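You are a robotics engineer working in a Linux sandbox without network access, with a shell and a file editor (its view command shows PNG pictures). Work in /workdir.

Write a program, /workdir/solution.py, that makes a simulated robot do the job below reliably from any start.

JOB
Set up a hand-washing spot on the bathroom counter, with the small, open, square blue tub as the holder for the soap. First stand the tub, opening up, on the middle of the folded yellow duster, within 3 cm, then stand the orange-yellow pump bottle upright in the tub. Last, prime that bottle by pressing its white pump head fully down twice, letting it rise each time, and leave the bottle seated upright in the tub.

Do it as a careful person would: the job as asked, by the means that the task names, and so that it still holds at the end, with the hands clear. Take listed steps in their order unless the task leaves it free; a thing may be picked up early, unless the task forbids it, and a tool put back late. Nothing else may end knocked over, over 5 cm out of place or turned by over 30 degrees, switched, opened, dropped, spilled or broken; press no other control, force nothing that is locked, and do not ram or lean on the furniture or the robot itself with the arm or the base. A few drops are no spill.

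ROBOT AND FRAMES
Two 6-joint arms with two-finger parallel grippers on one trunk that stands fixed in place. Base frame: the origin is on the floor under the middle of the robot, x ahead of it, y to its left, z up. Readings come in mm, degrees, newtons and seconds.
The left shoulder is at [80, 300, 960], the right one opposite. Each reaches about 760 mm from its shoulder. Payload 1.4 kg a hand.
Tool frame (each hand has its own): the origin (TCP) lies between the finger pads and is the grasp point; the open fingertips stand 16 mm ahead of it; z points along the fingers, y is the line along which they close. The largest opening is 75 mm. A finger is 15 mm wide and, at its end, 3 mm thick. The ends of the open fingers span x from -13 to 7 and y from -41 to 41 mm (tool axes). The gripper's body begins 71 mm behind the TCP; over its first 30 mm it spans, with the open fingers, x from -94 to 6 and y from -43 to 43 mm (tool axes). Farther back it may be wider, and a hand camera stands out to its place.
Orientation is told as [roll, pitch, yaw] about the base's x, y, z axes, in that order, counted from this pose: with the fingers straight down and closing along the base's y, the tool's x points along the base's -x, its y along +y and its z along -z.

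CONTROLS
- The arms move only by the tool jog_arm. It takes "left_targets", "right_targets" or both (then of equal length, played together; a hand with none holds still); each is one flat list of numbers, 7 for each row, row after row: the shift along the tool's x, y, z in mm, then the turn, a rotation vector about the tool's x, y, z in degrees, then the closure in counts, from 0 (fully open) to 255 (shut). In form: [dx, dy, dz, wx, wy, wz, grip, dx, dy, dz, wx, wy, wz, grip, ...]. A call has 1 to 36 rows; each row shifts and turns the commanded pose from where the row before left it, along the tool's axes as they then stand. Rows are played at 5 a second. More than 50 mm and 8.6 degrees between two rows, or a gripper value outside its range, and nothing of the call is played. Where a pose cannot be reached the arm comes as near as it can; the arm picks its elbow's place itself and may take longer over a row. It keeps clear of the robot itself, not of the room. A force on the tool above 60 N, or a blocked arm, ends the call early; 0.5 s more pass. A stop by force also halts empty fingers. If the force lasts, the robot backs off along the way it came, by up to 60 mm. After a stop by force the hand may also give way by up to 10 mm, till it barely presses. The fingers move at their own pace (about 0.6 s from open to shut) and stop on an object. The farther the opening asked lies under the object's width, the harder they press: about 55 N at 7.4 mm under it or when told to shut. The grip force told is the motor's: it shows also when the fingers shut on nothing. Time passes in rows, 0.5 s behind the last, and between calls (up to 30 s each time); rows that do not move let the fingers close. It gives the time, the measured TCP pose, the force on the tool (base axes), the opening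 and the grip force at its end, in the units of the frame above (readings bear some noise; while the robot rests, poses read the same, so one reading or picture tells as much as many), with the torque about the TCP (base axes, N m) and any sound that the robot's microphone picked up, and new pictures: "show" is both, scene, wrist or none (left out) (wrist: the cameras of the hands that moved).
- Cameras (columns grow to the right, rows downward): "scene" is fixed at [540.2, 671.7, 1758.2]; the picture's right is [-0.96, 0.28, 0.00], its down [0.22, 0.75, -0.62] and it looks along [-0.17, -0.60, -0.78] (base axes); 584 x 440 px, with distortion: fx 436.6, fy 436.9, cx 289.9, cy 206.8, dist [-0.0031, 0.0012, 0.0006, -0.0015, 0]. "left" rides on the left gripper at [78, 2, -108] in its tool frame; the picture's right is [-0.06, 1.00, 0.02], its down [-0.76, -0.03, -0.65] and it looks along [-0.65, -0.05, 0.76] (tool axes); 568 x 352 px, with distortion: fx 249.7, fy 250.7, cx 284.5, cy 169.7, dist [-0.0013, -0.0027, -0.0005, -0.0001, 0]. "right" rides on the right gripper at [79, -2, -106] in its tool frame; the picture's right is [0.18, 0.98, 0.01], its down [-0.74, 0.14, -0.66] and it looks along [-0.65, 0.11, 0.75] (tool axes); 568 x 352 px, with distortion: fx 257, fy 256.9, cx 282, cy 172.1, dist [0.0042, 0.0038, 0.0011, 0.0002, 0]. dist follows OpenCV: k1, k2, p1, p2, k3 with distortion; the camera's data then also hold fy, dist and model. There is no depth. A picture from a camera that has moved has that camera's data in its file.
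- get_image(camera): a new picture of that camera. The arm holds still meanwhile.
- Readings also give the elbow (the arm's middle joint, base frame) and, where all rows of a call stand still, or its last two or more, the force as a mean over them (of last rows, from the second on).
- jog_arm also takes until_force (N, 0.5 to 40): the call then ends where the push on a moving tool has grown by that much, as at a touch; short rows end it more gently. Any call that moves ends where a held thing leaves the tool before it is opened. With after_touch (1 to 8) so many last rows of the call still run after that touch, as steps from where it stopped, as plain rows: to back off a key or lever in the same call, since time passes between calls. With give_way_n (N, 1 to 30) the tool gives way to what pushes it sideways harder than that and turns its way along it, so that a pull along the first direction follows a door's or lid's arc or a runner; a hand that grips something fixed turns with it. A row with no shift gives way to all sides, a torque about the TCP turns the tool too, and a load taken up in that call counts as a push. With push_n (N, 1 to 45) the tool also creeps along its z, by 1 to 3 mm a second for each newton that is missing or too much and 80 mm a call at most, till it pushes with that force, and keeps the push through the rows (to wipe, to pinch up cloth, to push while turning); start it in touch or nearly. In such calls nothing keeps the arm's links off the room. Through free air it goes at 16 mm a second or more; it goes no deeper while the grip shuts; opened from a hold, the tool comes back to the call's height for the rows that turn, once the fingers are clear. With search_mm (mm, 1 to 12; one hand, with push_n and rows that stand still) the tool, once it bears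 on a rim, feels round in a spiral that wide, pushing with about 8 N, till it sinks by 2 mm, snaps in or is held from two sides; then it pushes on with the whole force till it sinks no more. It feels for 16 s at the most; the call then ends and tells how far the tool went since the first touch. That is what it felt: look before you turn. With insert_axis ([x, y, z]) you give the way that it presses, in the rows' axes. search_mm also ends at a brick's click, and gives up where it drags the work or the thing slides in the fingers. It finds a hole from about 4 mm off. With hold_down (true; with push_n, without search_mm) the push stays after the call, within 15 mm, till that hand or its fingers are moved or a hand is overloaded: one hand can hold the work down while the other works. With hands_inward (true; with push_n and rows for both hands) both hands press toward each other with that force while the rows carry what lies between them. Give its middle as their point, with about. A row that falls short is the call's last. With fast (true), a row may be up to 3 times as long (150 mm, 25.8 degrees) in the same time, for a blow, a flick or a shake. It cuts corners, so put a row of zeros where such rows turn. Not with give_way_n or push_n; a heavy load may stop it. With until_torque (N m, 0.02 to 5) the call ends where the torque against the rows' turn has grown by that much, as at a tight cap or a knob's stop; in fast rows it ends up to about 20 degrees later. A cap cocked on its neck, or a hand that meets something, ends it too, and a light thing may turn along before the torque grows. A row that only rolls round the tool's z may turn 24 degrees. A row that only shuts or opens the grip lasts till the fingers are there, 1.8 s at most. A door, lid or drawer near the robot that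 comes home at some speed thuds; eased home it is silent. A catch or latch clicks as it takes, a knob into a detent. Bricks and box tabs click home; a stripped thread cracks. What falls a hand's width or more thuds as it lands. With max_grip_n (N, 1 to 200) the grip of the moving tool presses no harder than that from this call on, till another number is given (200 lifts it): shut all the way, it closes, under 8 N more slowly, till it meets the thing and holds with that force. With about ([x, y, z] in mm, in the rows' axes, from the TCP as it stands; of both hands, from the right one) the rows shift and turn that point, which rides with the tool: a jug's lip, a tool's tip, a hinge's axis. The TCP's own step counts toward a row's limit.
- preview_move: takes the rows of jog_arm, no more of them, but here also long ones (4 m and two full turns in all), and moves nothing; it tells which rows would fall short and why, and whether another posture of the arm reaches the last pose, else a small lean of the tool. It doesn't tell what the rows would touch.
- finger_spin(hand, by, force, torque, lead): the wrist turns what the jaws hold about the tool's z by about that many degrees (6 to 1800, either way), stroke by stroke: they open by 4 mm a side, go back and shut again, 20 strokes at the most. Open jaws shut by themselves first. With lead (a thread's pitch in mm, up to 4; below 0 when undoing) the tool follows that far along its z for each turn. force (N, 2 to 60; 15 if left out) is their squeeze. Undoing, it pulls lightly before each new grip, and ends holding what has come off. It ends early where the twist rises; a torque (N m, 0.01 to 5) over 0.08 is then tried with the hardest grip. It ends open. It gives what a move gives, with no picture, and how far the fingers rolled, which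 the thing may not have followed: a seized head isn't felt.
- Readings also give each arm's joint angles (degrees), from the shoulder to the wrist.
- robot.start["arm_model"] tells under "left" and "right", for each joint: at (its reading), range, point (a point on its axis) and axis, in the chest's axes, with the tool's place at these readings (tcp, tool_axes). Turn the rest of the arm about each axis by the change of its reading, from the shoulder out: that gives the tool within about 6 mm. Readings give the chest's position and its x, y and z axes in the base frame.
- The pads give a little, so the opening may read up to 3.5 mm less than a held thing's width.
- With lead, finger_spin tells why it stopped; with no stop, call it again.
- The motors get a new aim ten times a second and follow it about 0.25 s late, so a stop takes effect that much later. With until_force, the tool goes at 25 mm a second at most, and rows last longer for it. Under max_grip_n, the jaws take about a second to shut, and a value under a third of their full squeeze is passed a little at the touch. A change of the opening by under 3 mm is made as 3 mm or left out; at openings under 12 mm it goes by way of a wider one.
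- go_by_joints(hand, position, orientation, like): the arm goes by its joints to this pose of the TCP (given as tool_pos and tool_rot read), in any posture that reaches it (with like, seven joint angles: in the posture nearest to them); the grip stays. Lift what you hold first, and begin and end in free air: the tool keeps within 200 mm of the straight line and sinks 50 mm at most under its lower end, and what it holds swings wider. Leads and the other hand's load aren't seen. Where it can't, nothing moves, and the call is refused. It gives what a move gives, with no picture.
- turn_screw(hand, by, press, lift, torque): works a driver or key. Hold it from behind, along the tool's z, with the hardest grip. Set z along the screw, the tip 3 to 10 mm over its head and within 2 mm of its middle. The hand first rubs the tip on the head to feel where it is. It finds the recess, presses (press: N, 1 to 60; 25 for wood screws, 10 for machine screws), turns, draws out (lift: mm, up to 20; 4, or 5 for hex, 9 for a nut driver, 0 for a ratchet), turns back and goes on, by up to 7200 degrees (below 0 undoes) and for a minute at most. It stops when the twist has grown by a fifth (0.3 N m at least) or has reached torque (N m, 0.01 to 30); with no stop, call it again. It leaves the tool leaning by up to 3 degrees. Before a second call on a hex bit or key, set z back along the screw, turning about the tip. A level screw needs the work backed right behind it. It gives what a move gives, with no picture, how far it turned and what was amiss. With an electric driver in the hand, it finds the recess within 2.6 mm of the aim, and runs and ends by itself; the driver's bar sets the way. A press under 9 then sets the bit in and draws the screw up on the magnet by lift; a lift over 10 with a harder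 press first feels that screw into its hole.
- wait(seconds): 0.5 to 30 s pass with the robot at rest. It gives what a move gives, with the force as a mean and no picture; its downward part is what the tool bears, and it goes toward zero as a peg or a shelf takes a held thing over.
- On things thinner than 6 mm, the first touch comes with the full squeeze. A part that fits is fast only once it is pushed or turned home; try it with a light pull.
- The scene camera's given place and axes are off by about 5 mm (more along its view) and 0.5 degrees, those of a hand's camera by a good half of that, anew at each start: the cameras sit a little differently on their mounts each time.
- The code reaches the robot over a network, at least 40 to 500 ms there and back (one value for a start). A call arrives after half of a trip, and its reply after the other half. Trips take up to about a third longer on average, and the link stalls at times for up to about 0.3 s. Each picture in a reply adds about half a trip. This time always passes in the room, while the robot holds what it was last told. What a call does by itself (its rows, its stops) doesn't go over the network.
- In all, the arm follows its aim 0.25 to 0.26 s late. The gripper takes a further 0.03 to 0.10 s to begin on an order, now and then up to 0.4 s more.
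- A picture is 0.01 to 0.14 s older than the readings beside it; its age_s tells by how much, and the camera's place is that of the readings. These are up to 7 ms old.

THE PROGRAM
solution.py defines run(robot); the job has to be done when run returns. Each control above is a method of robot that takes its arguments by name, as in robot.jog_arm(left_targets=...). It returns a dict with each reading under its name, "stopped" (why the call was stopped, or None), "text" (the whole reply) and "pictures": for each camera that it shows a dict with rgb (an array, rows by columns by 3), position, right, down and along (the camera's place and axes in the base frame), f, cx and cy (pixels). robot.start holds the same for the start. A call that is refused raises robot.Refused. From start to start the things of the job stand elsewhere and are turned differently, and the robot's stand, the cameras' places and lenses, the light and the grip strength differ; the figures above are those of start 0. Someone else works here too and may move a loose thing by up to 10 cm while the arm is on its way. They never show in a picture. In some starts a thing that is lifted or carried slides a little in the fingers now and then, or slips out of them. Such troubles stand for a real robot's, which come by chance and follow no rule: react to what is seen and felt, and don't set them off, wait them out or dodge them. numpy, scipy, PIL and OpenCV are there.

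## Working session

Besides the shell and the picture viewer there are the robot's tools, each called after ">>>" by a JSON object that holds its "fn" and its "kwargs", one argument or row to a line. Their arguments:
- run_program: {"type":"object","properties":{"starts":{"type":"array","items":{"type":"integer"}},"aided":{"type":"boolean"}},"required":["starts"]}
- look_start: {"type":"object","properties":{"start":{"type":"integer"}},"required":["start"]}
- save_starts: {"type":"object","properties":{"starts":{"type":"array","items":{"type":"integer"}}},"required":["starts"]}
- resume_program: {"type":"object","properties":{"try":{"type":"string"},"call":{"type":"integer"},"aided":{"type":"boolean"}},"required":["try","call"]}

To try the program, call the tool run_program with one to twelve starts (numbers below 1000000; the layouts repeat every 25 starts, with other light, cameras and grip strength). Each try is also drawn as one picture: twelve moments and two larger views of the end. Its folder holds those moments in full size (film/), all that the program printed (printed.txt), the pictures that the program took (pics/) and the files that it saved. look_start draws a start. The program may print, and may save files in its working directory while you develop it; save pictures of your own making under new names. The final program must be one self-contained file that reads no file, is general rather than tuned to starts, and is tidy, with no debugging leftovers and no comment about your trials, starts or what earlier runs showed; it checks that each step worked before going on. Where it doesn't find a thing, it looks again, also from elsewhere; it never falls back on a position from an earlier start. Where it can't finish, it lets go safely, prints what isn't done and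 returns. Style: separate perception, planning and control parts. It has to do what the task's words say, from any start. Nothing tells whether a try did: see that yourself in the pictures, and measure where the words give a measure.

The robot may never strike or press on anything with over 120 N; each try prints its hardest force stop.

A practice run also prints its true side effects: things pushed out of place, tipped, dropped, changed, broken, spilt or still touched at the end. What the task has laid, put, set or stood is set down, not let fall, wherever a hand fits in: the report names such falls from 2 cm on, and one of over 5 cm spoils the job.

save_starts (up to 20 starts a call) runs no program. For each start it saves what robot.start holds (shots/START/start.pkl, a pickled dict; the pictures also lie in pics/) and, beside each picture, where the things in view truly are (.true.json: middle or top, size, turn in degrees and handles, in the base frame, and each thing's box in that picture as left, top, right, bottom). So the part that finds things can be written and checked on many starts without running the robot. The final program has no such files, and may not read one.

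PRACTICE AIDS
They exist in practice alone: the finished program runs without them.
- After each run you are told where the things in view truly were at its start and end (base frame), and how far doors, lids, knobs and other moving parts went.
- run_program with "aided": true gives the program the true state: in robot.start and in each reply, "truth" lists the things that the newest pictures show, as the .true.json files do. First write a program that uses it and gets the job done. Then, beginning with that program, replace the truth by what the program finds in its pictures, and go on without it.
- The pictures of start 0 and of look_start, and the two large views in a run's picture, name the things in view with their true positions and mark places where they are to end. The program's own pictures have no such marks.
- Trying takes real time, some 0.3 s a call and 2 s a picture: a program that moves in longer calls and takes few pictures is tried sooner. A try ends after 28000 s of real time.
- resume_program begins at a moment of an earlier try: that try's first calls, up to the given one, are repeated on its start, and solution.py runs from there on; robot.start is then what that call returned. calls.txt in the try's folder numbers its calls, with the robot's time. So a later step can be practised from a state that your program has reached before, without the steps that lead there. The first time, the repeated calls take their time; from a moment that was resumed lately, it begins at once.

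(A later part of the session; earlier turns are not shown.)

```bash
cd /workdir && wc solution.py && grep -n "pickle\|truth\|imwrite\|open(" solution.py; awk 'length>120' solution.py | wc -l; python -m pyflakes solution.py 2>&1 | head; sed -n 1,330p solution.py
```

```text
 1614  8846 78575 solution.py
147:def in_the_open(hidden, pixels, normals):
426:        shoulder = (self.nominal(step, spots)[:, 2] > 102) & in_the_open(view.robot, pixels, normals)
444:            good &= in_the_open(hidden, edges, normals) & (plain | (reach <= 5))
454:        in_sight = good | (plain & in_the_open(hidden, pixels, normals))
0
python3.13: No module named pyflakes
"""Set up a hand-washing spot: tub on the duster, pump bottle in the tub, pump primed twice.

Perception fits the things' outlines to the pictures and tracks them together with the hands.
Planning chooses grasps, places and routes. Control carries out the steps and checks each one.
Lengths are in mm, angles in degrees and forces in N, all in the robot's base frame.
"""
import contextlib
import itertools

import cv2
import numpy as np
from scipy.spatial import cKDTree
from scipy.spatial.transform import Rotation

SIDES = ("left", "right")
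UP = np.array([0.0, 0.0, 1.0])
FINGERS_DOWN = np.diag([-1.0, 1.0, -1.0])


class Trouble(Exception):
    """A step did not work."""


def other(side):
    return "right" if side == "left" else "left"


# ======================================================================================
# Geometry
# ======================================================================================

def turn(vector):
    """Rotation matrix of a rotation vector."""
    return cv2.Rodrigues(np.radians(np.asarray(vector, float)))[0]


def turn_vector(matrix):
    return Rotation.from_matrix(matrix).as_rotvec(degrees=True)


def heading(angle):
    """Level unit vector at this angle from the x axis."""
    return np.array([np.cos(np.radians(angle)), np.sin(np.radians(angle)), 0.0])


def bearing(vector):
    return float(np.degrees(np.arctan2(vector[1], vector[0])))


def level(vector):
    return np.array([vector[0], vector[1], 0.0])


def length(vector):
    return float(np.linalg.norm(vector))


def wrap(angle, period=360.0):
    return (angle + period / 2) % period - period / 2


def ramp(value, low, high):
    return np.clip((value - low) / (high - low), 0, 1)


class Pose:
    """A place and an orientation; `a @ b` chains poses, `pose(points)` maps points."""

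    def __init__(self, pos=(0, 0, 0), rot=np.eye(3)):
        self.pos, self.rot = np.array(pos, float), np.array(rot, float)

    def __matmul__(self, inner):
        return Pose(self(inner.pos), self.rot @ inner.rot)

    def __call__(self, points):
        return np.asarray(points, float) @ self.rot.T + self.pos

    def inverse(self):
        return Pose(-self.rot.T @ self.pos, self.rot.T)

    def shifted(self, shift):
        return Pose(self.pos + shift, self.rot)

    def stepped(self, step):
        """Shifted by step[:3] and turned about its own place by step[3:6], in base axes."""
        return Pose(self.pos + step[:3], turn(step[3:6]) @ self.rot)

    def step_to(self, goal):
        return np.r_[goal.pos - self.pos, turn_vector(goal.rot @ self.rot.T)]

    def lean(self):
        """Angle between the pose's z axis and the vertical."""
        return float(np.degrees(np.arccos(np.clip(self.rot[2, 2], -1, 1))))

    def leaning(self):
        """The least rotation that takes the vertical to the pose's z axis."""
        return turn(self.lean() * heading(bearing(self.rot[:, 2]) + 90))


def attitude(azimuth, tilt):
    """Tool orientation with the fingers raised from straight down by tilt, toward azimuth."""
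    return turn([0, 0, azimuth]) @ turn([0, -tilt, 0]) @ FINGERS_DOWN


def tool_reading(reply, side):
    angles = Rotation.from_euler("xyz", reply[side + "_tool_rot"], degrees=True)
    return Pose(reply[side + "_tool_pos"], angles.as_matrix() @ FINGERS_DOWN)


def carry_over(origin, point):
    """Matrix that tells how a small step of a body about origin moves its pose at point."""
    matrix = np.eye(6)
    matrix[:3, 3:] = np.radians(np.cross(np.eye(3), point - origin).T)
    return matrix


# ======================================================================================
# Perception
# ======================================================================================

# Nominal shapes; the actual size and proportions are estimated from the pictures.
TUB_HALF, TUB_HEIGHT, TUB_WALL, TUB_FLOOR = 47.3, 55.0, 3.0, 4.0
DUSTER_HALF, DUSTER_HEIGHT, DUSTER_GIVE = 97.5, 19.0, 3.0
BOTTLE_RADIUS, BOTTLE_SHOULDER, COLLAR_RADIUS, COLLAR_TOP = 27.6, 121.3, 12.2, 136.0
PUMP_TOP, PUMP_STROKE, NOZZLE_REACH = 170.0, 12.0, 35.0
BOTTLE_PROFILE = ((0, 0.9), (4, 0.97), (10, 1), (100, 1), (108, 0.93), (113, 0.82),
                  (117, 0.67), (BOTTLE_SHOULDER, 0.43))


def slab_points(half, height, chamfer):
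    ticks = np.linspace(chamfer - half, half - chamfer, 9)
    return np.array([point for tick in ticks for side in (-half, half) for z in (0, height)
                     for point in ((tick, side, z), (side, tick, z))])


def lathe_points(radius, profile):
    return np.array([radius * share * heading(angle) + z * UP
                     for z, share in profile for angle in range(0, 360, 12)])


def sample(image, pixels):
    pixels = pixels.astype(np.float32)
    return cv2.remap(image, pixels[..., 0], pixels[..., 1], cv2.INTER_LINEAR,
                     borderMode=cv2.BORDER_REPLICATE)


def in_the_open(hidden, pixels, normals):
    """Which points of an outline have no hidden pixels on either side."""
    return sample(hidden, pixels[:, None] + normals[:, None] * np.array([[-1], [2], [4]])).max(1) < 0.4


def inner_depth(mask):
    """Each pixel's distance from the edge of the mask."""
    return cv2.distanceTransform(np.pad(np.uint8(mask), 1), cv2.DIST_L2, 5)[1:-1, 1:-1].copy()


class View:
    """One picture: its lens, and for each thing a map of how well the pixels match its colour."""

    def __init__(self, picture):
        axes = np.array([picture["right"], picture["down"], picture["along"]]).T
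        self.told = Pose(picture["position"], Rotation.from_matrix(axes).as_matrix())
        self.pose = self.told
        self.focal = np.array([picture["f"], picture.get("fy", picture["f"])])
        self.centre = np.array([picture["cx"], picture["cy"]])
        self.distortion = picture.get("dist", np.zeros(5))
        self.rgb = np.asarray(picture["rgb"], np.float32)
        self.size = np.array(self.rgb.shape[1::-1])

        logs = np.log(cv2.GaussianBlur(self.rgb, (0, 0), 0.7) + 8)
        red, blue, light = logs[..., 0] - logs[..., 1], logs[..., 2] - logs[..., 1], logs[..., 1]
        plain = (np.abs(red - 0.13) < 0.2) & (np.abs(blue + 0.13) < 0.2)
        plain |= not plain.any()
        plain &= light >= np.percentile(light[plain], 60)
        red, blue, light = (c - np.median(c[plain]) for c in (red, blue, light))
        hue = np.degrees(np.arctan2(red, -blue))
        self.hue, self.tint, self.light = hue, np.hypot(red, blue), light
        self.colour = {
            "tub": ramp(blue - red, 0.2, 0.5) * ramp(-red, 0.06, 0.16) * ramp(blue + red, -0.25, -0.12),
            "bottle": ramp(red - blue, 0.2, 0.55) * ramp(hue, 8, 15),
            "duster": ramp(-blue, 0.15, 0.5) * ramp(hue, 22, 15),
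        }
        grey = ramp(np.hypot(red + 0.07, blue - 0.1), 0.3, 0.2) * ramp(self.colour["tub"], 0.7, 0.4)
        self.robot = grey * ramp(-light, 0.55, 0.8)
        self.white = grey * ramp(blue - red + 0.2 * np.maximum(light, 0), 0.03, 0.09)

    def project(self, points):
        local = self.pose.inverse()(points)
        x, y = (local[:, :2] / np.maximum(local[:, 2:], 1.0)).T
        k1, k2, p1, p2, k3 = self.distortion
        r2 = np.minimum(x * x + y * y, 3.0)
        gain = 1 + r2 * (k1 + r2 * (k2 + r2 * k3)) + np.clip(2 * (p1 * y + p2 * x), -0.05, 0.05)
        return np.c_[x * gain + p2 * r2, y * gain + p1 * r2] * self.focal + self.centre

    def inside(self, pixels, border=4):
        return np.all((pixels > border) & (pixels < self.size - 1 - border), axis=-1)

    def silhouette(self, points):
        """Those points, in order, that form the outline of their convex hull."""
        local = self.pose.inverse()(points)
        ahead = local[:, 2] > 20
        if ahead.sum() < 4:
            return points[:0]
        flat = (local[ahead, :2] / local[ahead, 2:]).astype(np.float32)
        return points[ahead][cv2.convexHull(flat, returnPoints=False).ravel()]

    def cover(self, points, grow=0):
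        """Mask of the pixels that a convex body covers."""
        mask = np.zeros(self.rgb.shape[:2], np.float32)
        corners = self.silhouette(points)
        if len(corners):
            polygon = np.int32(np.clip(self.project(corners), -1e4, 1e4).round())
            cv2.fillPoly(mask, [polygon], 1)
            cv2.polylines(mask, [polygon], True, 1, 2 * grow + 1)
        return mask

    def covers(self, points, pixels, margin):
        """Which of these pixels lie inside a convex body's outline by more than the margin."""
        polygon = np.float32(self.project(self.silhouette(points)))
        return np.array([len(polygon) > 2 and cv2.pointPolygonTest(polygon, pixel, True) > margin
                         for pixel in pixels.tolist()], bool)

    def see_through_tub(self, duster):
        """Before the duster the translucent tub turns dull, so there it reaches as far as the yellow."""
        blue, yellow = self.colour["tub"], np.maximum(self.colour["duster"], self.colour["bottle"])
        backdrop = inner_depth(self.cover(duster.body())) > 4
        backdrop &= inner_depth(blue < 0.5) < inner_depth(self.robot < 0.4)
        self.colour["tub"] = np.maximum(blue, backdrop * (1 - yellow))

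    def detail(self):
        """The contrast of thin streaks and specks near each pixel; the edges of shadows don't count."""
        window = np.ones((7, 7), np.uint8)
        closed, opened = (cv2.morphologyEx(self.light, kind, window) for kind in (cv2.MORPH_CLOSE, cv2.MORPH_OPEN))
        return cv2.dilate(closed - opened, window)

    def framed(self, thing):
        """The share of the thing that is expected within the picture."""
        return self.inside(self.project(thing.body())).mean()

    def prominence(self, thing):
        """How large and how whole the thing shows where it is expected."""
        return thing.found * self.framed(thing) ** 3 * (self.cover(thing.body()) * self.colour[thing.name]).sum()

    def outline(self, points, count=100):
        """Evenly spread points of a convex body's outline, with their pixels and outward normals."""
        corners = self.silhouette(points)
        if len(corners) < 3:
            return points[:0], np.zeros((0, 2)), np.zeros((0, 2))
        loop = np.r_[corners, corners[:1]]
        local = self.pose.inverse()(loop)
        way = np.r_[0, np.cumsum(np.linalg.norm(np.diff(local[:, :2] / local[:, 2:], axis=0), axis=1))]
        weighted = np.c_[loop, np.ones(len(loop))] / local[:, 2:]

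        def at(places):
            mixed = np.stack([np.interp(places, way, column) for column in weighted.T], axis=1)
            return mixed[:, :3] / mixed[:, 3:]

        spacing = min(way[-1] / count, 0.024)
        places = np.arange(spacing / 2, way[-1] - 1e-4, spacing)
        spots = at(places)
        pixels = self.project(spots)
        tangent = self.project(at(places + 1e-4)) - pixels
        normals = tangent[:, ::-1] * [1, -1] / (np.linalg.norm(tangent, axis=1, keepdims=True) + 1e-12)
        keep = self.inside(pixels)
        return spots[keep], pixels[keep], normals[keep]

    def find_edges(self, name, pixels, normals, reach):
        """Along each normal, the place where the thing's colour ends, and whether there is one."""
        offsets = np.arange(-reach - 4, reach + 5)
        profile = sample(self.colour[name], pixels[:, None] + normals[:, None] * offsets[:, None])
        drop = cv2.filter2D(profile, -1, np.array([[1, 1, 1, 1, 0, -1, -1, -1, -1]]) / 4)[:, 4:-4]
        offsets = offsets[4:-4]
        best = np.argmax(drop - 0.1 * np.abs(offsets) / reach, axis=1)
        edges = pixels + normals * offsets[best][:, None]

        colours = sample(self.rgb, edges[:, None] + normals[:, None] * np.arange(-3, 3.1, 0.5)[:, None])
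        outer = colours[:, -2:].mean(1)
        contrast = colours[:, :2].mean(1) - outer
        share = np.einsum("ijk,ik->ij", colours - outer[:, None], contrast)
        share = np.clip(share / (contrast ** 2 + 1).sum(1, keepdims=True), 0, 1)
        edges = edges + normals * 6.5 * (share.mean(1, keepdims=True) - 0.45)
        return edges, (drop[np.arange(len(best)), best] > 0.3) & self.inside(edges)

    def patches(self, name):
        """Middles and radii of the largest discs that fit into a thing's colour."""
        mask = cv2.morphologyEx(np.uint8(self.colour[name] > 0.5), cv2.MORPH_CLOSE, np.ones((5, 5), np.uint8))
        depth = inner_depth(mask)
        for _ in range(14):
            _, radius, _, middle = cv2.minMaxLoc(depth)
            if radius < 3:
                return
            yield np.array(middle), radius
            cv2.circle(depth, middle, int(1.3 * radius), 0, -1)

    def fingertip(self, guess, span=24):
        """Pixel of the dark fingertip that points up the picture near guess, or None."""
        corner = np.int32(guess.round()) - span
        if not self.inside(guess, span + 1):
            return None
        patch = self.rgb[corner[1]:corner[1] + 2 * span, corner[0]:corner[0] + 2 * span].mean(2)
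        patch = cv2.resize(patch, None, fx=4, fy=4, interpolation=cv2.INTER_CUBIC)
        mask = np.uint8(patch < np.mean(np.percentile(patch, (8, 55))))
        mask = cv2.morphologyEx(mask, cv2.MORPH_OPEN, cv2.getStructuringElement(cv2.MORPH_ELLIPSE, (17, 17)))
        count, labels, stats, _ = cv2.connectedComponentsWithStats(mask)
        if count < 2:
            return None
        rows, columns = np.nonzero(labels == 1 + np.argmax(stats[1:, cv2.CC_STAT_AREA]))
        tip = corner + (np.array([columns[rows < rows.min() + 8].mean(), rows.min()]) - 1.5) / 4
        return tip if length(tip - guess) < 0.8 * span else None


def mount_error(view, mount, opening):
    """How far a hand camera sits from its told mount, judged by the fingertips, or None."""
    view.pose = mount
    tips = np.array([[6.5, sign * (opening / 2 + 1.5), 16.0] for sign in (-1, 1)])
    expected = view.project(tips)
    found = [view.fingertip(pixel) for pixel in expected]
    if any(tip is None for tip in found):
        return None
    slope = np.array([(view.project(tips - axis) - expected).ravel() for axis in np.eye(3)]).T
    miss = (np.array(found) - expected).ravel()
    shift = np.linalg.solve(slope.T @ slope + 0.05 * np.eye(3), slope.T @ miss)
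    return shift if length(slope @ shift - miss) < 2 and length(shift) < 14 else None


class Thing:
    """A convex body. Its pose is that of the middle of its foot; stretch is in percent
    (overall size, and the two ways in which its plan can be oblong)."""

    def __init__(self, name, points, stretch_spread, yaw_spread):
```

```bash
cd /workdir && sed -n 330,850p solution.py
```

```text
    def __init__(self, name, points, stretch_spread, yaw_spread):
        self.name, self.points = name, points
        self.stretch_spread, self.yaw_spread = np.array(stretch_spread), yaw_spread
        self.pose, self.stretch = Pose(), np.zeros(3)
        self.found = False
        self.seen_by = set()
        self.holder = self.in_hand = None

    def oblong(self, step, points):
        """How the oblong plan displaces these points of the nominal shape."""
        along, across = (self.stretch[1:] + step[7:]) / 100
        return points @ np.array([[along, across, 0], [across, -along, 0], [0, 0, 0]])

    def body(self, step=np.zeros(9), points=None):
        """Points of the nominal shape in the base frame, after a step of pose and stretch."""
        points = self.points if points is None else np.asarray(points, float)
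        size = 1 + (self.stretch[0] + step[6]) / 100
        return self.pose.stepped(step)(size * (points + self.oblong(step, points)))

    def nominal(self, step, spots):
        """The inverse of body."""
        points = local = self.pose.stepped(step).inverse()(spots) / (1 + (self.stretch[0] + step[6]) / 100)
        for _ in range(5):
            points = local - self.oblong(step, points)
        return points

    def outline(self, view, step):
        """Spots on the body at which its colour ends, with their pixels and outward normals."""
        return view.outline(self.body(step))

    def plain(self, view, step, spots):
        """Which of these spots on the body are sure to show the thing's colour."""
        return np.ones(len(spots), bool)

    def likeness(self, view, step):
        """From 0 to 1: how well the picture agrees in more than outline and colour."""
        return 1.0

    def recognised(self, view):
        """Whether a close view bears out that this is the thing, and not a look-alike."""
        return True

    def pixel_slopes(self, view, step, spots):
        """How the pixels of these spots on the body move with each entry of the step."""
        local = self.nominal(step, spots)
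        moved = np.concatenate([self.body(step + 0.01 * axis, local) for axis in np.eye(10, 9)])
        pixels = view.project(moved).reshape(10, -1, 2)
        return (pixels[:9] - pixels[9]) / 0.01


class Bottle(Thing):
    """The oval body has a white label low down, and grows round toward the white collar and pump."""

    COLLAR = lathe_points(COLLAR_RADIUS, ((BOTTLE_SHOULDER, 1), (COLLAR_TOP, 1)))

    def outline(self, view, step):
        """Seen from above, the collar cuts a notch into the body's outline."""
        body, collar = self.body(step), self.body(step, self.COLLAR)
        outer = view.outline(body)
        if self.nominal(step, view.pose.pos)[2] < COLLAR_TOP:
            return outer
        spots, pixels, normals = view.outline(collar, 20)
        keep = np.r_[~view.covers(collar, outer[1], -2), view.covers(body, pixels, 4)]
        return [np.concatenate(parts)[keep] for parts in zip(outer, (spots, pixels, -normals))]

    def oblong(self, step, points):
        return super().oblong(step, points) * ramp(points[..., 2:], 123, 105)

    def plain(self, view, step, spots):
        """Not the label; nor the top, where the collar may cover it or the hand shades it."""
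        height = self.nominal(step, spots)[:, 2]
        top_shows = self.nominal(step, view.pose.pos)[2] < 110 and not self.holder
        return (height > 36) & ((height < 114) | top_shows)

    def likeness(self, view, step):
        def along_axis(image, heights, unseen_value):
            pixels = view.project(self.body(step, np.outer(heights, UP)))[None]
            unseen = (sample(view.robot, pixels) > 0.4) | ~view.inside(pixels)
            return np.where(unseen, unseen_value, sample(image, pixels)).mean()

        neck = 1 - along_axis(np.maximum(view.colour["bottle"], view.colour["duster"]), range(122, 129, 2), 0.3)
        pump = along_axis(view.white, (128, 131, 135, 161, 165, 168), 0.5)
        bright_head = along_axis(ramp(view.light, -0.5, 0.05), (163, 166, 169), 0.8)
        orange = along_axis(ramp(view.hue, 6, 20), range(60, 105, 3), 0.8)
        return (neck + pump) / 2 * bright_head * orange * self.shoulder_match(view, step, 3)

    def recognised(self, view):
        return self.shoulder_match(view, np.zeros(9), 6) > 0.5

    def shoulder_match(self, view, step, reach):
        """How much of the domed shoulder the picture bears out. A cup has the same sides and
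        nearly the same colour, but lacks it."""
        spots, pixels, normals = self.outline(view, step)
        if not len(spots):
            return 0.0
        edges, good = view.find_edges(self.name, pixels, normals, reach)
        shoulder = (self.nominal(step, spots)[:, 2] > 102) & in_the_open(view.robot, pixels, normals)
        matches = shoulder & good & (np.linalg.norm(edges - pixels, axis=1) < reach / 2)
        return (matches.sum() + 1.5) / (shoulder.sum() + 2)


class Sighting:
    """The fit of a thing's outline to one picture, begun at a step from its expected state."""

    ENOUGH, ENOUGH_TO_SURPRISE = 22, 40  # matching points of the outline

    def __init__(self, view, thing, hidden, prior, step, reaches):
        self.step, self.share, self.matches = step, 0.0, 0
        for reach in reaches:
            spots, pixels, normals = thing.outline(view, self.step)
            if len(spots) < 15:
                return
            edges, good = view.find_edges(thing.name, pixels, normals, reach)
            plain = thing.plain(view, self.step, spots)
            good &= in_the_open(hidden, edges, normals) & (plain | (reach <= 5))
            if good.sum() < 12:
                return
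            miss = ((edges - pixels) * normals).sum(1)[good]
            slopes = np.einsum("kij,ij->ik", thing.pixel_slopes(view, self.step, spots[good]), normals[good])
            blur = max(0.8, reach / 4)
            weights = 0.25 / blur ** 2 / (1 + (miss / blur) ** 2)
            self.information = slopes.T * weights @ slopes
            self.pull = self.information @ self.step + slopes.T * weights @ miss
            self.step = np.linalg.solve(self.information + prior, self.pull)
        in_sight = good | (plain & in_the_open(hidden, pixels, normals))
        self.matches = int((np.abs(miss) < 1.5).sum())
        area = view.cover(thing.body(self.step)) * (hidden < 0.4)
        filled = (area * (view.colour[thing.name] > 0.3)).sum() / (area.sum() + 1)
        self.share = min(self.matches / in_sight.sum(), 1.6 * filled)

    def merit(self):
        """How good the fit is; 0 if it doesn't convince."""
        return np.sqrt(self.matches) * self.share * (self.matches >= self.ENOUGH and self.share >= 0.5)


class Worktop:
    """The counter's front edge, and a height map of whatever else stands on the counter."""

    CELL = 8.0

    def __init__(self):
        x, y = np.meshgrid(np.arange(420, 820, self.CELL), np.arange(-560, 560, self.CELL))
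        self.ground = np.stack([x, y, 0 * x], axis=-1)
        self.height = np.full(x.shape, np.inf)
        self.lines = np.array(list(itertools.product(range(290, 520, 2), np.arange(-0.2, 0.201, 0.01))))
        self.votes = np.zeros(len(self.lines))
        self.tree = None

    def add(self, view, counter, things):
        """Take in a view, leaving out the robot and these things."""
        known = np.maximum.reduce([view.robot] + [view.cover(thing.body(), 3) for thing in things])
        self.carve(view, counter, known)
        self.vote(view, counter, known)

    def carve(self, view, counter, known):
        """Cut the map down to what is coloured unlike the counter, or is low and shows fine detail."""
        occupied = np.maximum(ramp(view.tint, 0.1, 0.18), known)
        heights = np.arange(4, 130, self.CELL)
        points = (self.ground.reshape(-1, 1, 3) + np.outer(counter + heights, UP)).reshape(-1, 3)
        pixels = view.project(points).reshape(-1, len(heights), 2)
        solid = (sample(occupied, pixels) > 0.5) | ~view.inside(pixels)
        littered = sample(view.detail(), pixels[:, :1])[:, 0] > 0.3
        height = np.maximum(np.cumprod(solid, axis=1).sum(1), littered) * self.CELL
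        ahead = view.pose.inverse()(points[::len(heights)])[:, 2] > 20
        seen = ahead & view.inside(pixels[:, 0]) & (sample(known, pixels[:, :1])[:, 0] < 0.3)
        self.height = np.minimum(self.height, np.where(seen, height, np.inf).reshape(self.height.shape))
        self.tree = None

    def vote(self, view, counter, known):
        """Favour the lines in the counter's plane behind which the picture grows lighter."""
        y = np.arange(-400, 401, 20.0)
        x = self.lines[:, :1] + self.lines[:, 1:] * y
        points = np.stack(np.broadcast_arrays(x, y, counter), axis=-1).reshape(-1, 3)
        before, behind = (view.project(points + [shift, 0, 0]).reshape(*x.shape, 2) for shift in (-7, 7))
        seen = view.inside(before) & (np.maximum(sample(known, before), sample(known, behind)) < 0.3)
        rise = np.clip(sample(view.light, behind) - sample(view.light, before), -0.12, 0.12)
        self.votes += np.maximum((rise * seen).sum(1), 0) / (seen.sum(1) + 8)

    def depth(self, point):
        """How far a point lies behind the front edge."""
        middle, slope = self.lines[self.votes.argmax()]
        return point[0] - middle - slope * point[1]

    def distance(self, points, counter):
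        """Distance of points from the mapped clutter."""
        if self.tree is None:
            height = np.float32(np.where(np.isfinite(self.height), self.height, 0))
            height = cv2.morphologyEx(height, cv2.MORPH_OPEN, cv2.getStructuringElement(cv2.MORPH_CROSS, (3, 3)))
            layers = [self.ground[height > z] + z * UP for z in np.arange(4, 130, self.CELL)]
            self.tree = cKDTree(np.concatenate(layers + [-1e4 * UP[None]]))
        return self.tree.query(points - counter * UP, distance_upper_bound=120)[0] - self.CELL / 2


class World:
    """A Kalman filter over the counter's height, the things, and the errors of the scene
    camera's and the hands' told poses. Estimating them together keeps each hand accurate
    relative to what its own camera sees."""

    HAND_DRIFT = np.array([3.5, 3.5, 3.5, 0.7, 0.7, 0.7])

    def __init__(self, start):
        self.tub = Thing("tub", slab_points(TUB_HALF, TUB_HEIGHT, 1.5), (1.5, 5, 0.05), 30)
        self.bottle = Bottle("bottle", lathe_points(BOTTLE_RADIUS, BOTTLE_PROFILE), (1.5, 6, 6), 0.1)
        self.duster = Thing("duster", slab_points(DUSTER_HALF, DUSTER_HEIGHT, 4), (2, 1.5, 0.5), 30)
        self.things = (self.duster, self.tub, self.bottle)
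        spreads = {"counter": [40], "scene": [5, 5, 10, 0.5, 0.5, 0.5]}
        spreads.update({side: [6, 6, 6, 3, 3, 3] for side in SIDES})
        spreads.update({thing.name: [0] * 6 + list(thing.stretch_spread) for thing in self.things})
        ends = np.cumsum([len(spread) for spread in spreads.values()])
        self.index = {name: np.arange(end - len(spreads[name]), end) for name, end in zip(spreads, ends)}
        self.covariance = np.diag(np.concatenate(list(spreads.values())) ** 2.0)

        self.told = {side: tool_reading(start, side) for side in SIDES}
        self.error = {name: Pose() for name in ("scene",) + SIDES}
        self.mount = {"scene": Pose()}
        self.mount_errors = {side: [] for side in SIDES}
        self.opening = {side: start[side + "_width"] for side in SIDES}
        self.elbow = {side: start[side + "_elbow"] for side in SIDES}
        for side in SIDES:
            self.true_up_mount(side, View(start["pictures"][side]))
        self.views = {}
        self.worktop = Worktop()
        self.counter = start["chest position"][2] - 80.0
        for thing in self.things:
            self.forget(thing)

    def tool(self, side):
        """Where the hand truly is."""
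        return self.told[side] @ self.error[side]

    def mask_arms(self, view):
        """In the scene view, the robot is the forearms and whatever is dark about the hands."""
        box = np.array(list(itertools.product((-1, 1), repeat=3)))
        hands = [self.tool(side)(box * [115, 70, 160] - [0, 0, 135]) for side in SIDES]
        forearms = [np.r_[self.elbow[side] + 26 * box, self.tool(side)([-44, 0, -240]) + 26 * box]
                    for side in SIDES]
        view.robot = np.maximum.reduce([view.robot * view.cover(hand) for hand in hands]
                                       + [view.cover(forearm) for forearm in forearms])

    def true_up_mount(self, side, view):
        """Refine a hand camera's place on its hand from the first pictures with the fingers wide open."""
        mount, errors = self.told[side].inverse() @ view.told, self.mount_errors[side]
        if len(errors) < 5 and self.opening[side] > 70:
            error = mount_error(view, mount, self.opening[side])
            errors += [] if error is None else [error]
        self.mount[side] = mount.shifted(np.median(errors, axis=0)) if errors else mount

    def tie(self, thing, rows, spread):
        """Make the uncertainty of a thing's pose that of rows @ state, plus its own spread."""
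        index = self.index[thing.name][:6]
        change = np.eye(len(self.covariance))
        change[index] = rows
        self.covariance = change @ self.covariance @ change.T
        self.covariance[index, index] += np.square(spread)

    def rest(self, thing, height, spread):
        """The thing stands upright, this high above the counter and within spread of its place."""
        thing.holder = None
        thing.pose = Pose(level(thing.pose.pos) + (self.counter + height) * UP,
                          turn([0, 0, bearing(thing.pose.rot[:, 0])]))
        rows = np.zeros((6, len(self.covariance)))
        rows[[0, 1, 5], self.index[thing.name][[0, 1, 5]]] = 1
        rows[2, self.index["counter"]] = 1
        sink, lean = (2.5, 1.5) if height else (0.5, 0.2)
        self.tie(thing, rows, [spread, spread, sink, lean, lean, 0.1 * thing.yaw_spread])

    def forget(self, thing):
        """The thing may stand anywhere on the counter."""
        thing.found, thing.pose = False, Pose([500, 0, self.counter])
        self.rest(thing, 0, 300)
        self.loosen(thing.name, self.upset(thing))

    def hold(self, thing, side):
        """The thing rides with this hand. The oval bottle swivels as the jaws first close on it."""
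        if thing is self.bottle and not thing.holder:
            self.loosen(thing.name, [0] * 7 + list(thing.stretch_spread[1:]))
        thing.holder, thing.in_hand = side, self.tool(side).inverse() @ thing.pose

    def upset(self, thing):
        """Spread by which a thing may have been moved, or have slid in the hand, unnoticed."""
        if thing.holder:
            return [10, 10, 20, 10, 10, 0.1 * thing.yaw_spread]
        return [60, 60, 0, 0, 0, thing.yaw_spread, 0, *thing.stretch_spread[1:]]

    def doubt(self, name, spread):
        """The covariance that this spread in the first entries of a part of the state adds."""
        variances = np.zeros(len(self.covariance))
        variances[self.index[name][:len(spread)]] = np.square(spread)
        return np.diag(variances)

    def loosen(self, name, spread):
        self.covariance = self.covariance + self.doubt(name, spread)

    def unsettle(self, thing):
        """The thing may stand a little askew, on something low."""
        self.loosen(thing.name, [5, 5, 4, 5, 5, 0.1 * thing.yaw_spread])

    def strain(self, side):
        """A changing push bends the arm and sinks what it pushes on into the duster."""
        self.loosen(side, 1.5 * self.HAND_DRIFT)

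    def frame_rows(self, name, point):
        """How the state's errors move something at point that rides on a hand or the scene camera."""
        rows = np.zeros((6, len(self.covariance)))
        rows[:, self.index[name]] = (carry_over(self.tool(name).pos, point)
                                     @ np.kron(np.eye(2), self.told[name].rot))
        return rows

    def follow(self, reply):
        """Take in the hands' readings; their errors drift as the posture changes."""
        for side in SIDES:
            told = tool_reading(reply, side)
            step = self.told[side].step_to(told)
            way = (length(step[:3]) + 3 * length(step[3:])) / 100
            self.loosen(side, np.sqrt(way) * self.HAND_DRIFT)
            self.told[side] = told
            self.opening[side], self.elbow[side] = reply[side + "_width"], reply[side + "_elbow"]
        for thing in self.things:
            if thing.holder:
                thing.pose = self.tool(thing.holder) @ thing.in_hand
                self.tie(thing, self.frame_rows(thing.holder, thing.pose.pos),
                         [2, 2, 2, 1.5, 1.5, 0.05 * thing.yaw_spread])

    def observe(self, pictures, wanted=None):
        """Take in pictures of one moment, the scene camera's first, for one thing or all."""
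        for thing in self.things:
            thing.seen_by = set()
            self.loosen(thing.name, [0.7, 0.7, 0, 0, 0, 0.01 * thing.yaw_spread])
        for name in ("scene",) + SIDES:
            if name not in pictures:
                continue
            view = self.views[name] = View(pictures[name])
            if name == "scene":
                self.told[name] = view.told
            else:
                self.true_up_mount(name, view)
            view.pose = self.tool(name) @ self.mount[name]
            if name == "scene":
                self.mask_arms(view)
            for thing in [wanted] if wanted else sorted(self.things, key=view.prominence, reverse=True):
                if self.locate(thing, name, view):
                    thing.found = True
                    thing.seen_by.add(name)
                    view.pose = self.tool(name) @ self.mount[name]
        for thing in self.things:
            if thing.holder:
                self.hold(thing, thing.holder)

    def map_clutter(self):
        """Draw the map of the worktop afresh from each camera's newest picture."""
        self.worktop = Worktop()
        for view in self.views.values():
            self.worktop.add(view, self.counter, [thing for thing in self.things if thing.found])

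    def hidden(self, thing, view):
        """Where the thing's outline may be covered by the robot or another thing."""
        mask = view.robot
        away = heading(bearing(thing.pose.pos - view.pose.pos))
        farthest = 0 if thing is self.bottle else ((thing.body() - thing.pose.pos) @ away).max()
        for rival in (self.tub, self.bottle):
            if rival is not thing and rival.found:
                nearer = rival.body()[(rival.body() - thing.pose.pos) @ away < farthest]
                mask = np.maximum(mask, view.cover(nearer, 2) * (view.colour[thing.name] < 0.5))
        return mask

    def may_have_moved(self, thing, view, hidden, step):
        """Whether the thing can have made this step: its place was in doubt, or is seen to be empty
        or to overlap the new one. A thing that is merely hidden stays where it was."""
        x = self.index[thing.name][0]
        old, new = view.cover(thing.body()), view.cover(thing.body(step))
        empty = (hidden < 0.4) & (view.colour[thing.name] < 0.3)
        explained = (old * np.maximum(empty, new)).sum() / (old.sum() + 1)
        return self.covariance[x, x] > 30 ** 2 or explained * view.framed(thing) > 0.4

    def seeds(self, thing, view, spread):
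        """Steps that would put the thing on a patch of its colour, somewhere within reach, and
        steps by which a held thing may have slid down in the fingers."""
        if thing.holder:
            yield from np.outer((-12, -28, -44), np.eye(9)[2])
        middle = thing.points.mean(0, keepdims=True)
        for pixel, radius in view.patches(thing.name):
            step = np.zeros(9)
            for _ in range(4):
                spot = thing.body(step, middle)
                slopes = thing.pixel_slopes(view, step, spot)[:, 0].T
                gain = spread @ slopes.T @ np.linalg.inv(slopes @ spread @ slopes.T + 25 * np.eye(2))
                step = gain @ (pixel - view.project(spot)[0] + slopes @ step)
            x, y, _ = thing.pose.pos + step[:3]
            if step @ np.linalg.solve(spread, step) > 25 or not (250 < x < 760 and abs(y) < 560):
                continue
            if length(step[:2]) > max(100, 2.3 * np.sqrt(spread[0, 0])):
                continue
            if 0.4 < radius / (inner_depth(view.cover(thing.body(step))).max() + 0.1) < 1.7:
                for yaw in (0, 30, -30) if thing.yaw_spread > 1 and not thing.holder else (0,):
                    yield step + yaw * np.eye(9)[5]

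    def locate(self, thing, camera, view):
        """Find the thing in the view and correct the state by it; tells whether it was seen.
        A surprise is put down to the thing, or, if another camera has just seen it, to this camera,
        unless that has just been checked against another thing. Whether a held thing has slid is
        left to the camera of the hand that holds it."""
        rows = np.zeros((9, len(self.covariance)))
        rows[:, self.index[thing.name]] = np.eye(9)
        rows[:6] -= self.frame_rows(camera, thing.pose.pos)
        model_error = np.diag(np.square([0.6, 0.6, 0.6, 0.6, 0.6, 0.6, 1.5, 1.2, 1.2]))
        tight = rows @ self.covariance @ rows.T + model_error
        confirmed = thing.seen_by and camera != thing.holder
        checked = any(camera in rival.seen_by for rival in self.things if not rival.holder)
        settled = (confirmed and checked) or thing.holder not in (None, camera)
        surprise = (camera, 3 * self.HAND_DRIFT) if confirmed else (thing.name, self.upset(thing))
        loose = tight + rows @ self.doubt(*surprise) @ rows.T
        hidden = self.hidden(thing, view)
        if thing is self.tub and camera == "scene" and self.duster.seen_by:
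            view.see_through_tub(self.duster)

        def fit(spread, step, reaches):
            return Sighting(view, thing, hidden, np.linalg.inv(spread), step, reaches)

        def evidence(spread):
            return best.pull @ np.linalg.solve(best.information + np.linalg.inv(spread), best.pull)

        wide = (12, 12, 8, 5, 3, 3) if camera == "scene" else (30, 20, 12, 8, 5, 3, 3)
        expected = [fit(tight, np.zeros(9), reaches) for reaches in (wide, wide[-3:]) if thing.found]
        head_start = 1.3 if thing.holder else 1.15
        fits = [(head_start * found.merit(), found) for found in expected]
        if not settled and not any(found.merit() and found.share > 0.75 for found in expected):
            for step in self.seeds(thing, view, loose):
                found = fit(loose, step, wide)
                shift = level(found.step) if thing.holder else found.step[:3]
                if thing.found and length(shift) < 25:
                    fits.append((found.merit(), found))
                elif (found.matches >= Sighting.ENOUGH_TO_SURPRISE
                      and self.may_have_moved(thing, view, hidden, found.step)):
                    fits.append((ramp(thing.likeness(view, found.step), 0.3, 0.5) * found.merit(), found))
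        merit, best = max(fits, key=lambda option: option[0], default=(0, None))
        if not merit:
            return False
        spread = tight
        if evidence(loose) - evidence(tight) > 16:
            if settled or best.matches < Sighting.ENOUGH_TO_SURPRISE:
                return False
            self.loosen(*surprise)
            spread = loose
        remaining = np.linalg.inv(best.information + np.linalg.inv(spread))
        gain = np.linalg.solve(spread, rows @ self.covariance).T
        self.covariance = self.covariance - gain @ (spread - remaining) @ gain.T
        self.correct(gain @ remaining @ best.pull)
        return True

    def correct(self, change):
        """Apply a change of the whole state."""
        self.covariance = (self.covariance + self.covariance.T) / 2
        self.counter += change[self.index["counter"]].item()
        for name, error in self.error.items():
            self.error[name] = error.stepped(change[self.index[name]])
        for thing in self.things:
            step = change[self.index[thing.name]]
            thing.pose, thing.stretch = thing.pose.stepped(step), thing.stretch + step[6:]


# ======================================================================================
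# Planning
# ======================================================================================

WIDE_OPEN, WALL_OPENING = 75.0, 34.0
WALL_GRIP_HEIGHT, BOTTLE_GRIP_HEIGHT = 37.0, 86.0
WEIGHTS = {"tub": 0.5, "bottle": 3.0}
# The heel of each hand: the straight front edge of a finger's base plate, between the open
# fingers. It is close to the soft wrist, which suits it for pressing the pump, and the pump's
# nozzle has room beside it whichever way it points.
HEEL = {"left": np.array([4.0, 4.0, -61.5]), "right": np.array([4.0, -4.0, -61.5])}
PRESS_FORCES = range(8, 49, 4)
ARM_REACH = 720.0


def cheapest_first(options):
    """Those options, each led by its price, that are possible at all, in the order of their prices."""
    return sorted((option for option in options if option[0] < np.inf), key=lambda option: option[0])


class Kinematics:
    """One arm's joint model, as told at the start."""

    JOINTS = [0, 1, 3, 4, 5, 6]
    LEAST_ELBOW_BEND = 33.0
    MOST_WIND_UP = 32.3  # an arm whose tool is turned farther from its command counts as blocked
    STIFFNESS = np.array([80, 80, 80, 10, 10, 10]) * 1000 * np.radians(1) ** 2  # N mm per square degree

    def __init__(self, start, side):
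        model = start["arm_model"][side]
        chest = Pose(start["chest position"], np.array(start["chest axes"]).T)
        self.home = np.array(model["at"])[self.JOINTS]
        self.low, self.high = (np.array(model["range"])[self.JOINTS] + [4, -4]).T
        self.low[2] = self.LEAST_ELBOW_BEND
        self.points = chest(np.array(model["point"])[self.JOINTS])
        axes = np.array(model["axis"])[self.JOINTS] @ chest.rot.T
        self.axes = axes / np.linalg.norm(axes, axis=1, keepdims=True)
        self.tool = chest @ Pose(model["tcp"], Rotation.from_matrix(np.array(model["tool_axes"]).T).as_matrix())

    def forward(self, joints):
        """The tool's pose, and how it steps per degree of each joint."""
        link, points, axes = Pose(), [], []
        for point, axis, angle in zip(self.points, self.axes, joints - self.home):
            points.append(link(point))
            axes.append(link.rot @ axis)
            rotation = turn(axis * angle)
            link = link @ Pose(point - rotation @ point, rotation)
        tool = link @ self.tool
        return tool, np.c_[np.radians(np.cross(axes, tool.pos - np.array(points))), axes].T

    def inverse(self, target, guess=None):
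        """Joint angles that reach the target, or None."""
        joints = self.home if guess is None else guess
        scale = np.array([1, 1, 1, 4, 4, 4.0])
        for _ in range(16):
            tool, jacobian = self.forward(joints)
            miss, jacobian = scale * tool.step_to(target), scale[:, None] * jacobian
            if length(miss) < 0.5:
                return joints
            change = np.linalg.solve(jacobian.T @ jacobian + 0.02 * np.eye(6), jacobian.T @ miss)
            joints = np.clip(joints + change * min(1, 25 / np.abs(change).max()), self.low, self.high)
```

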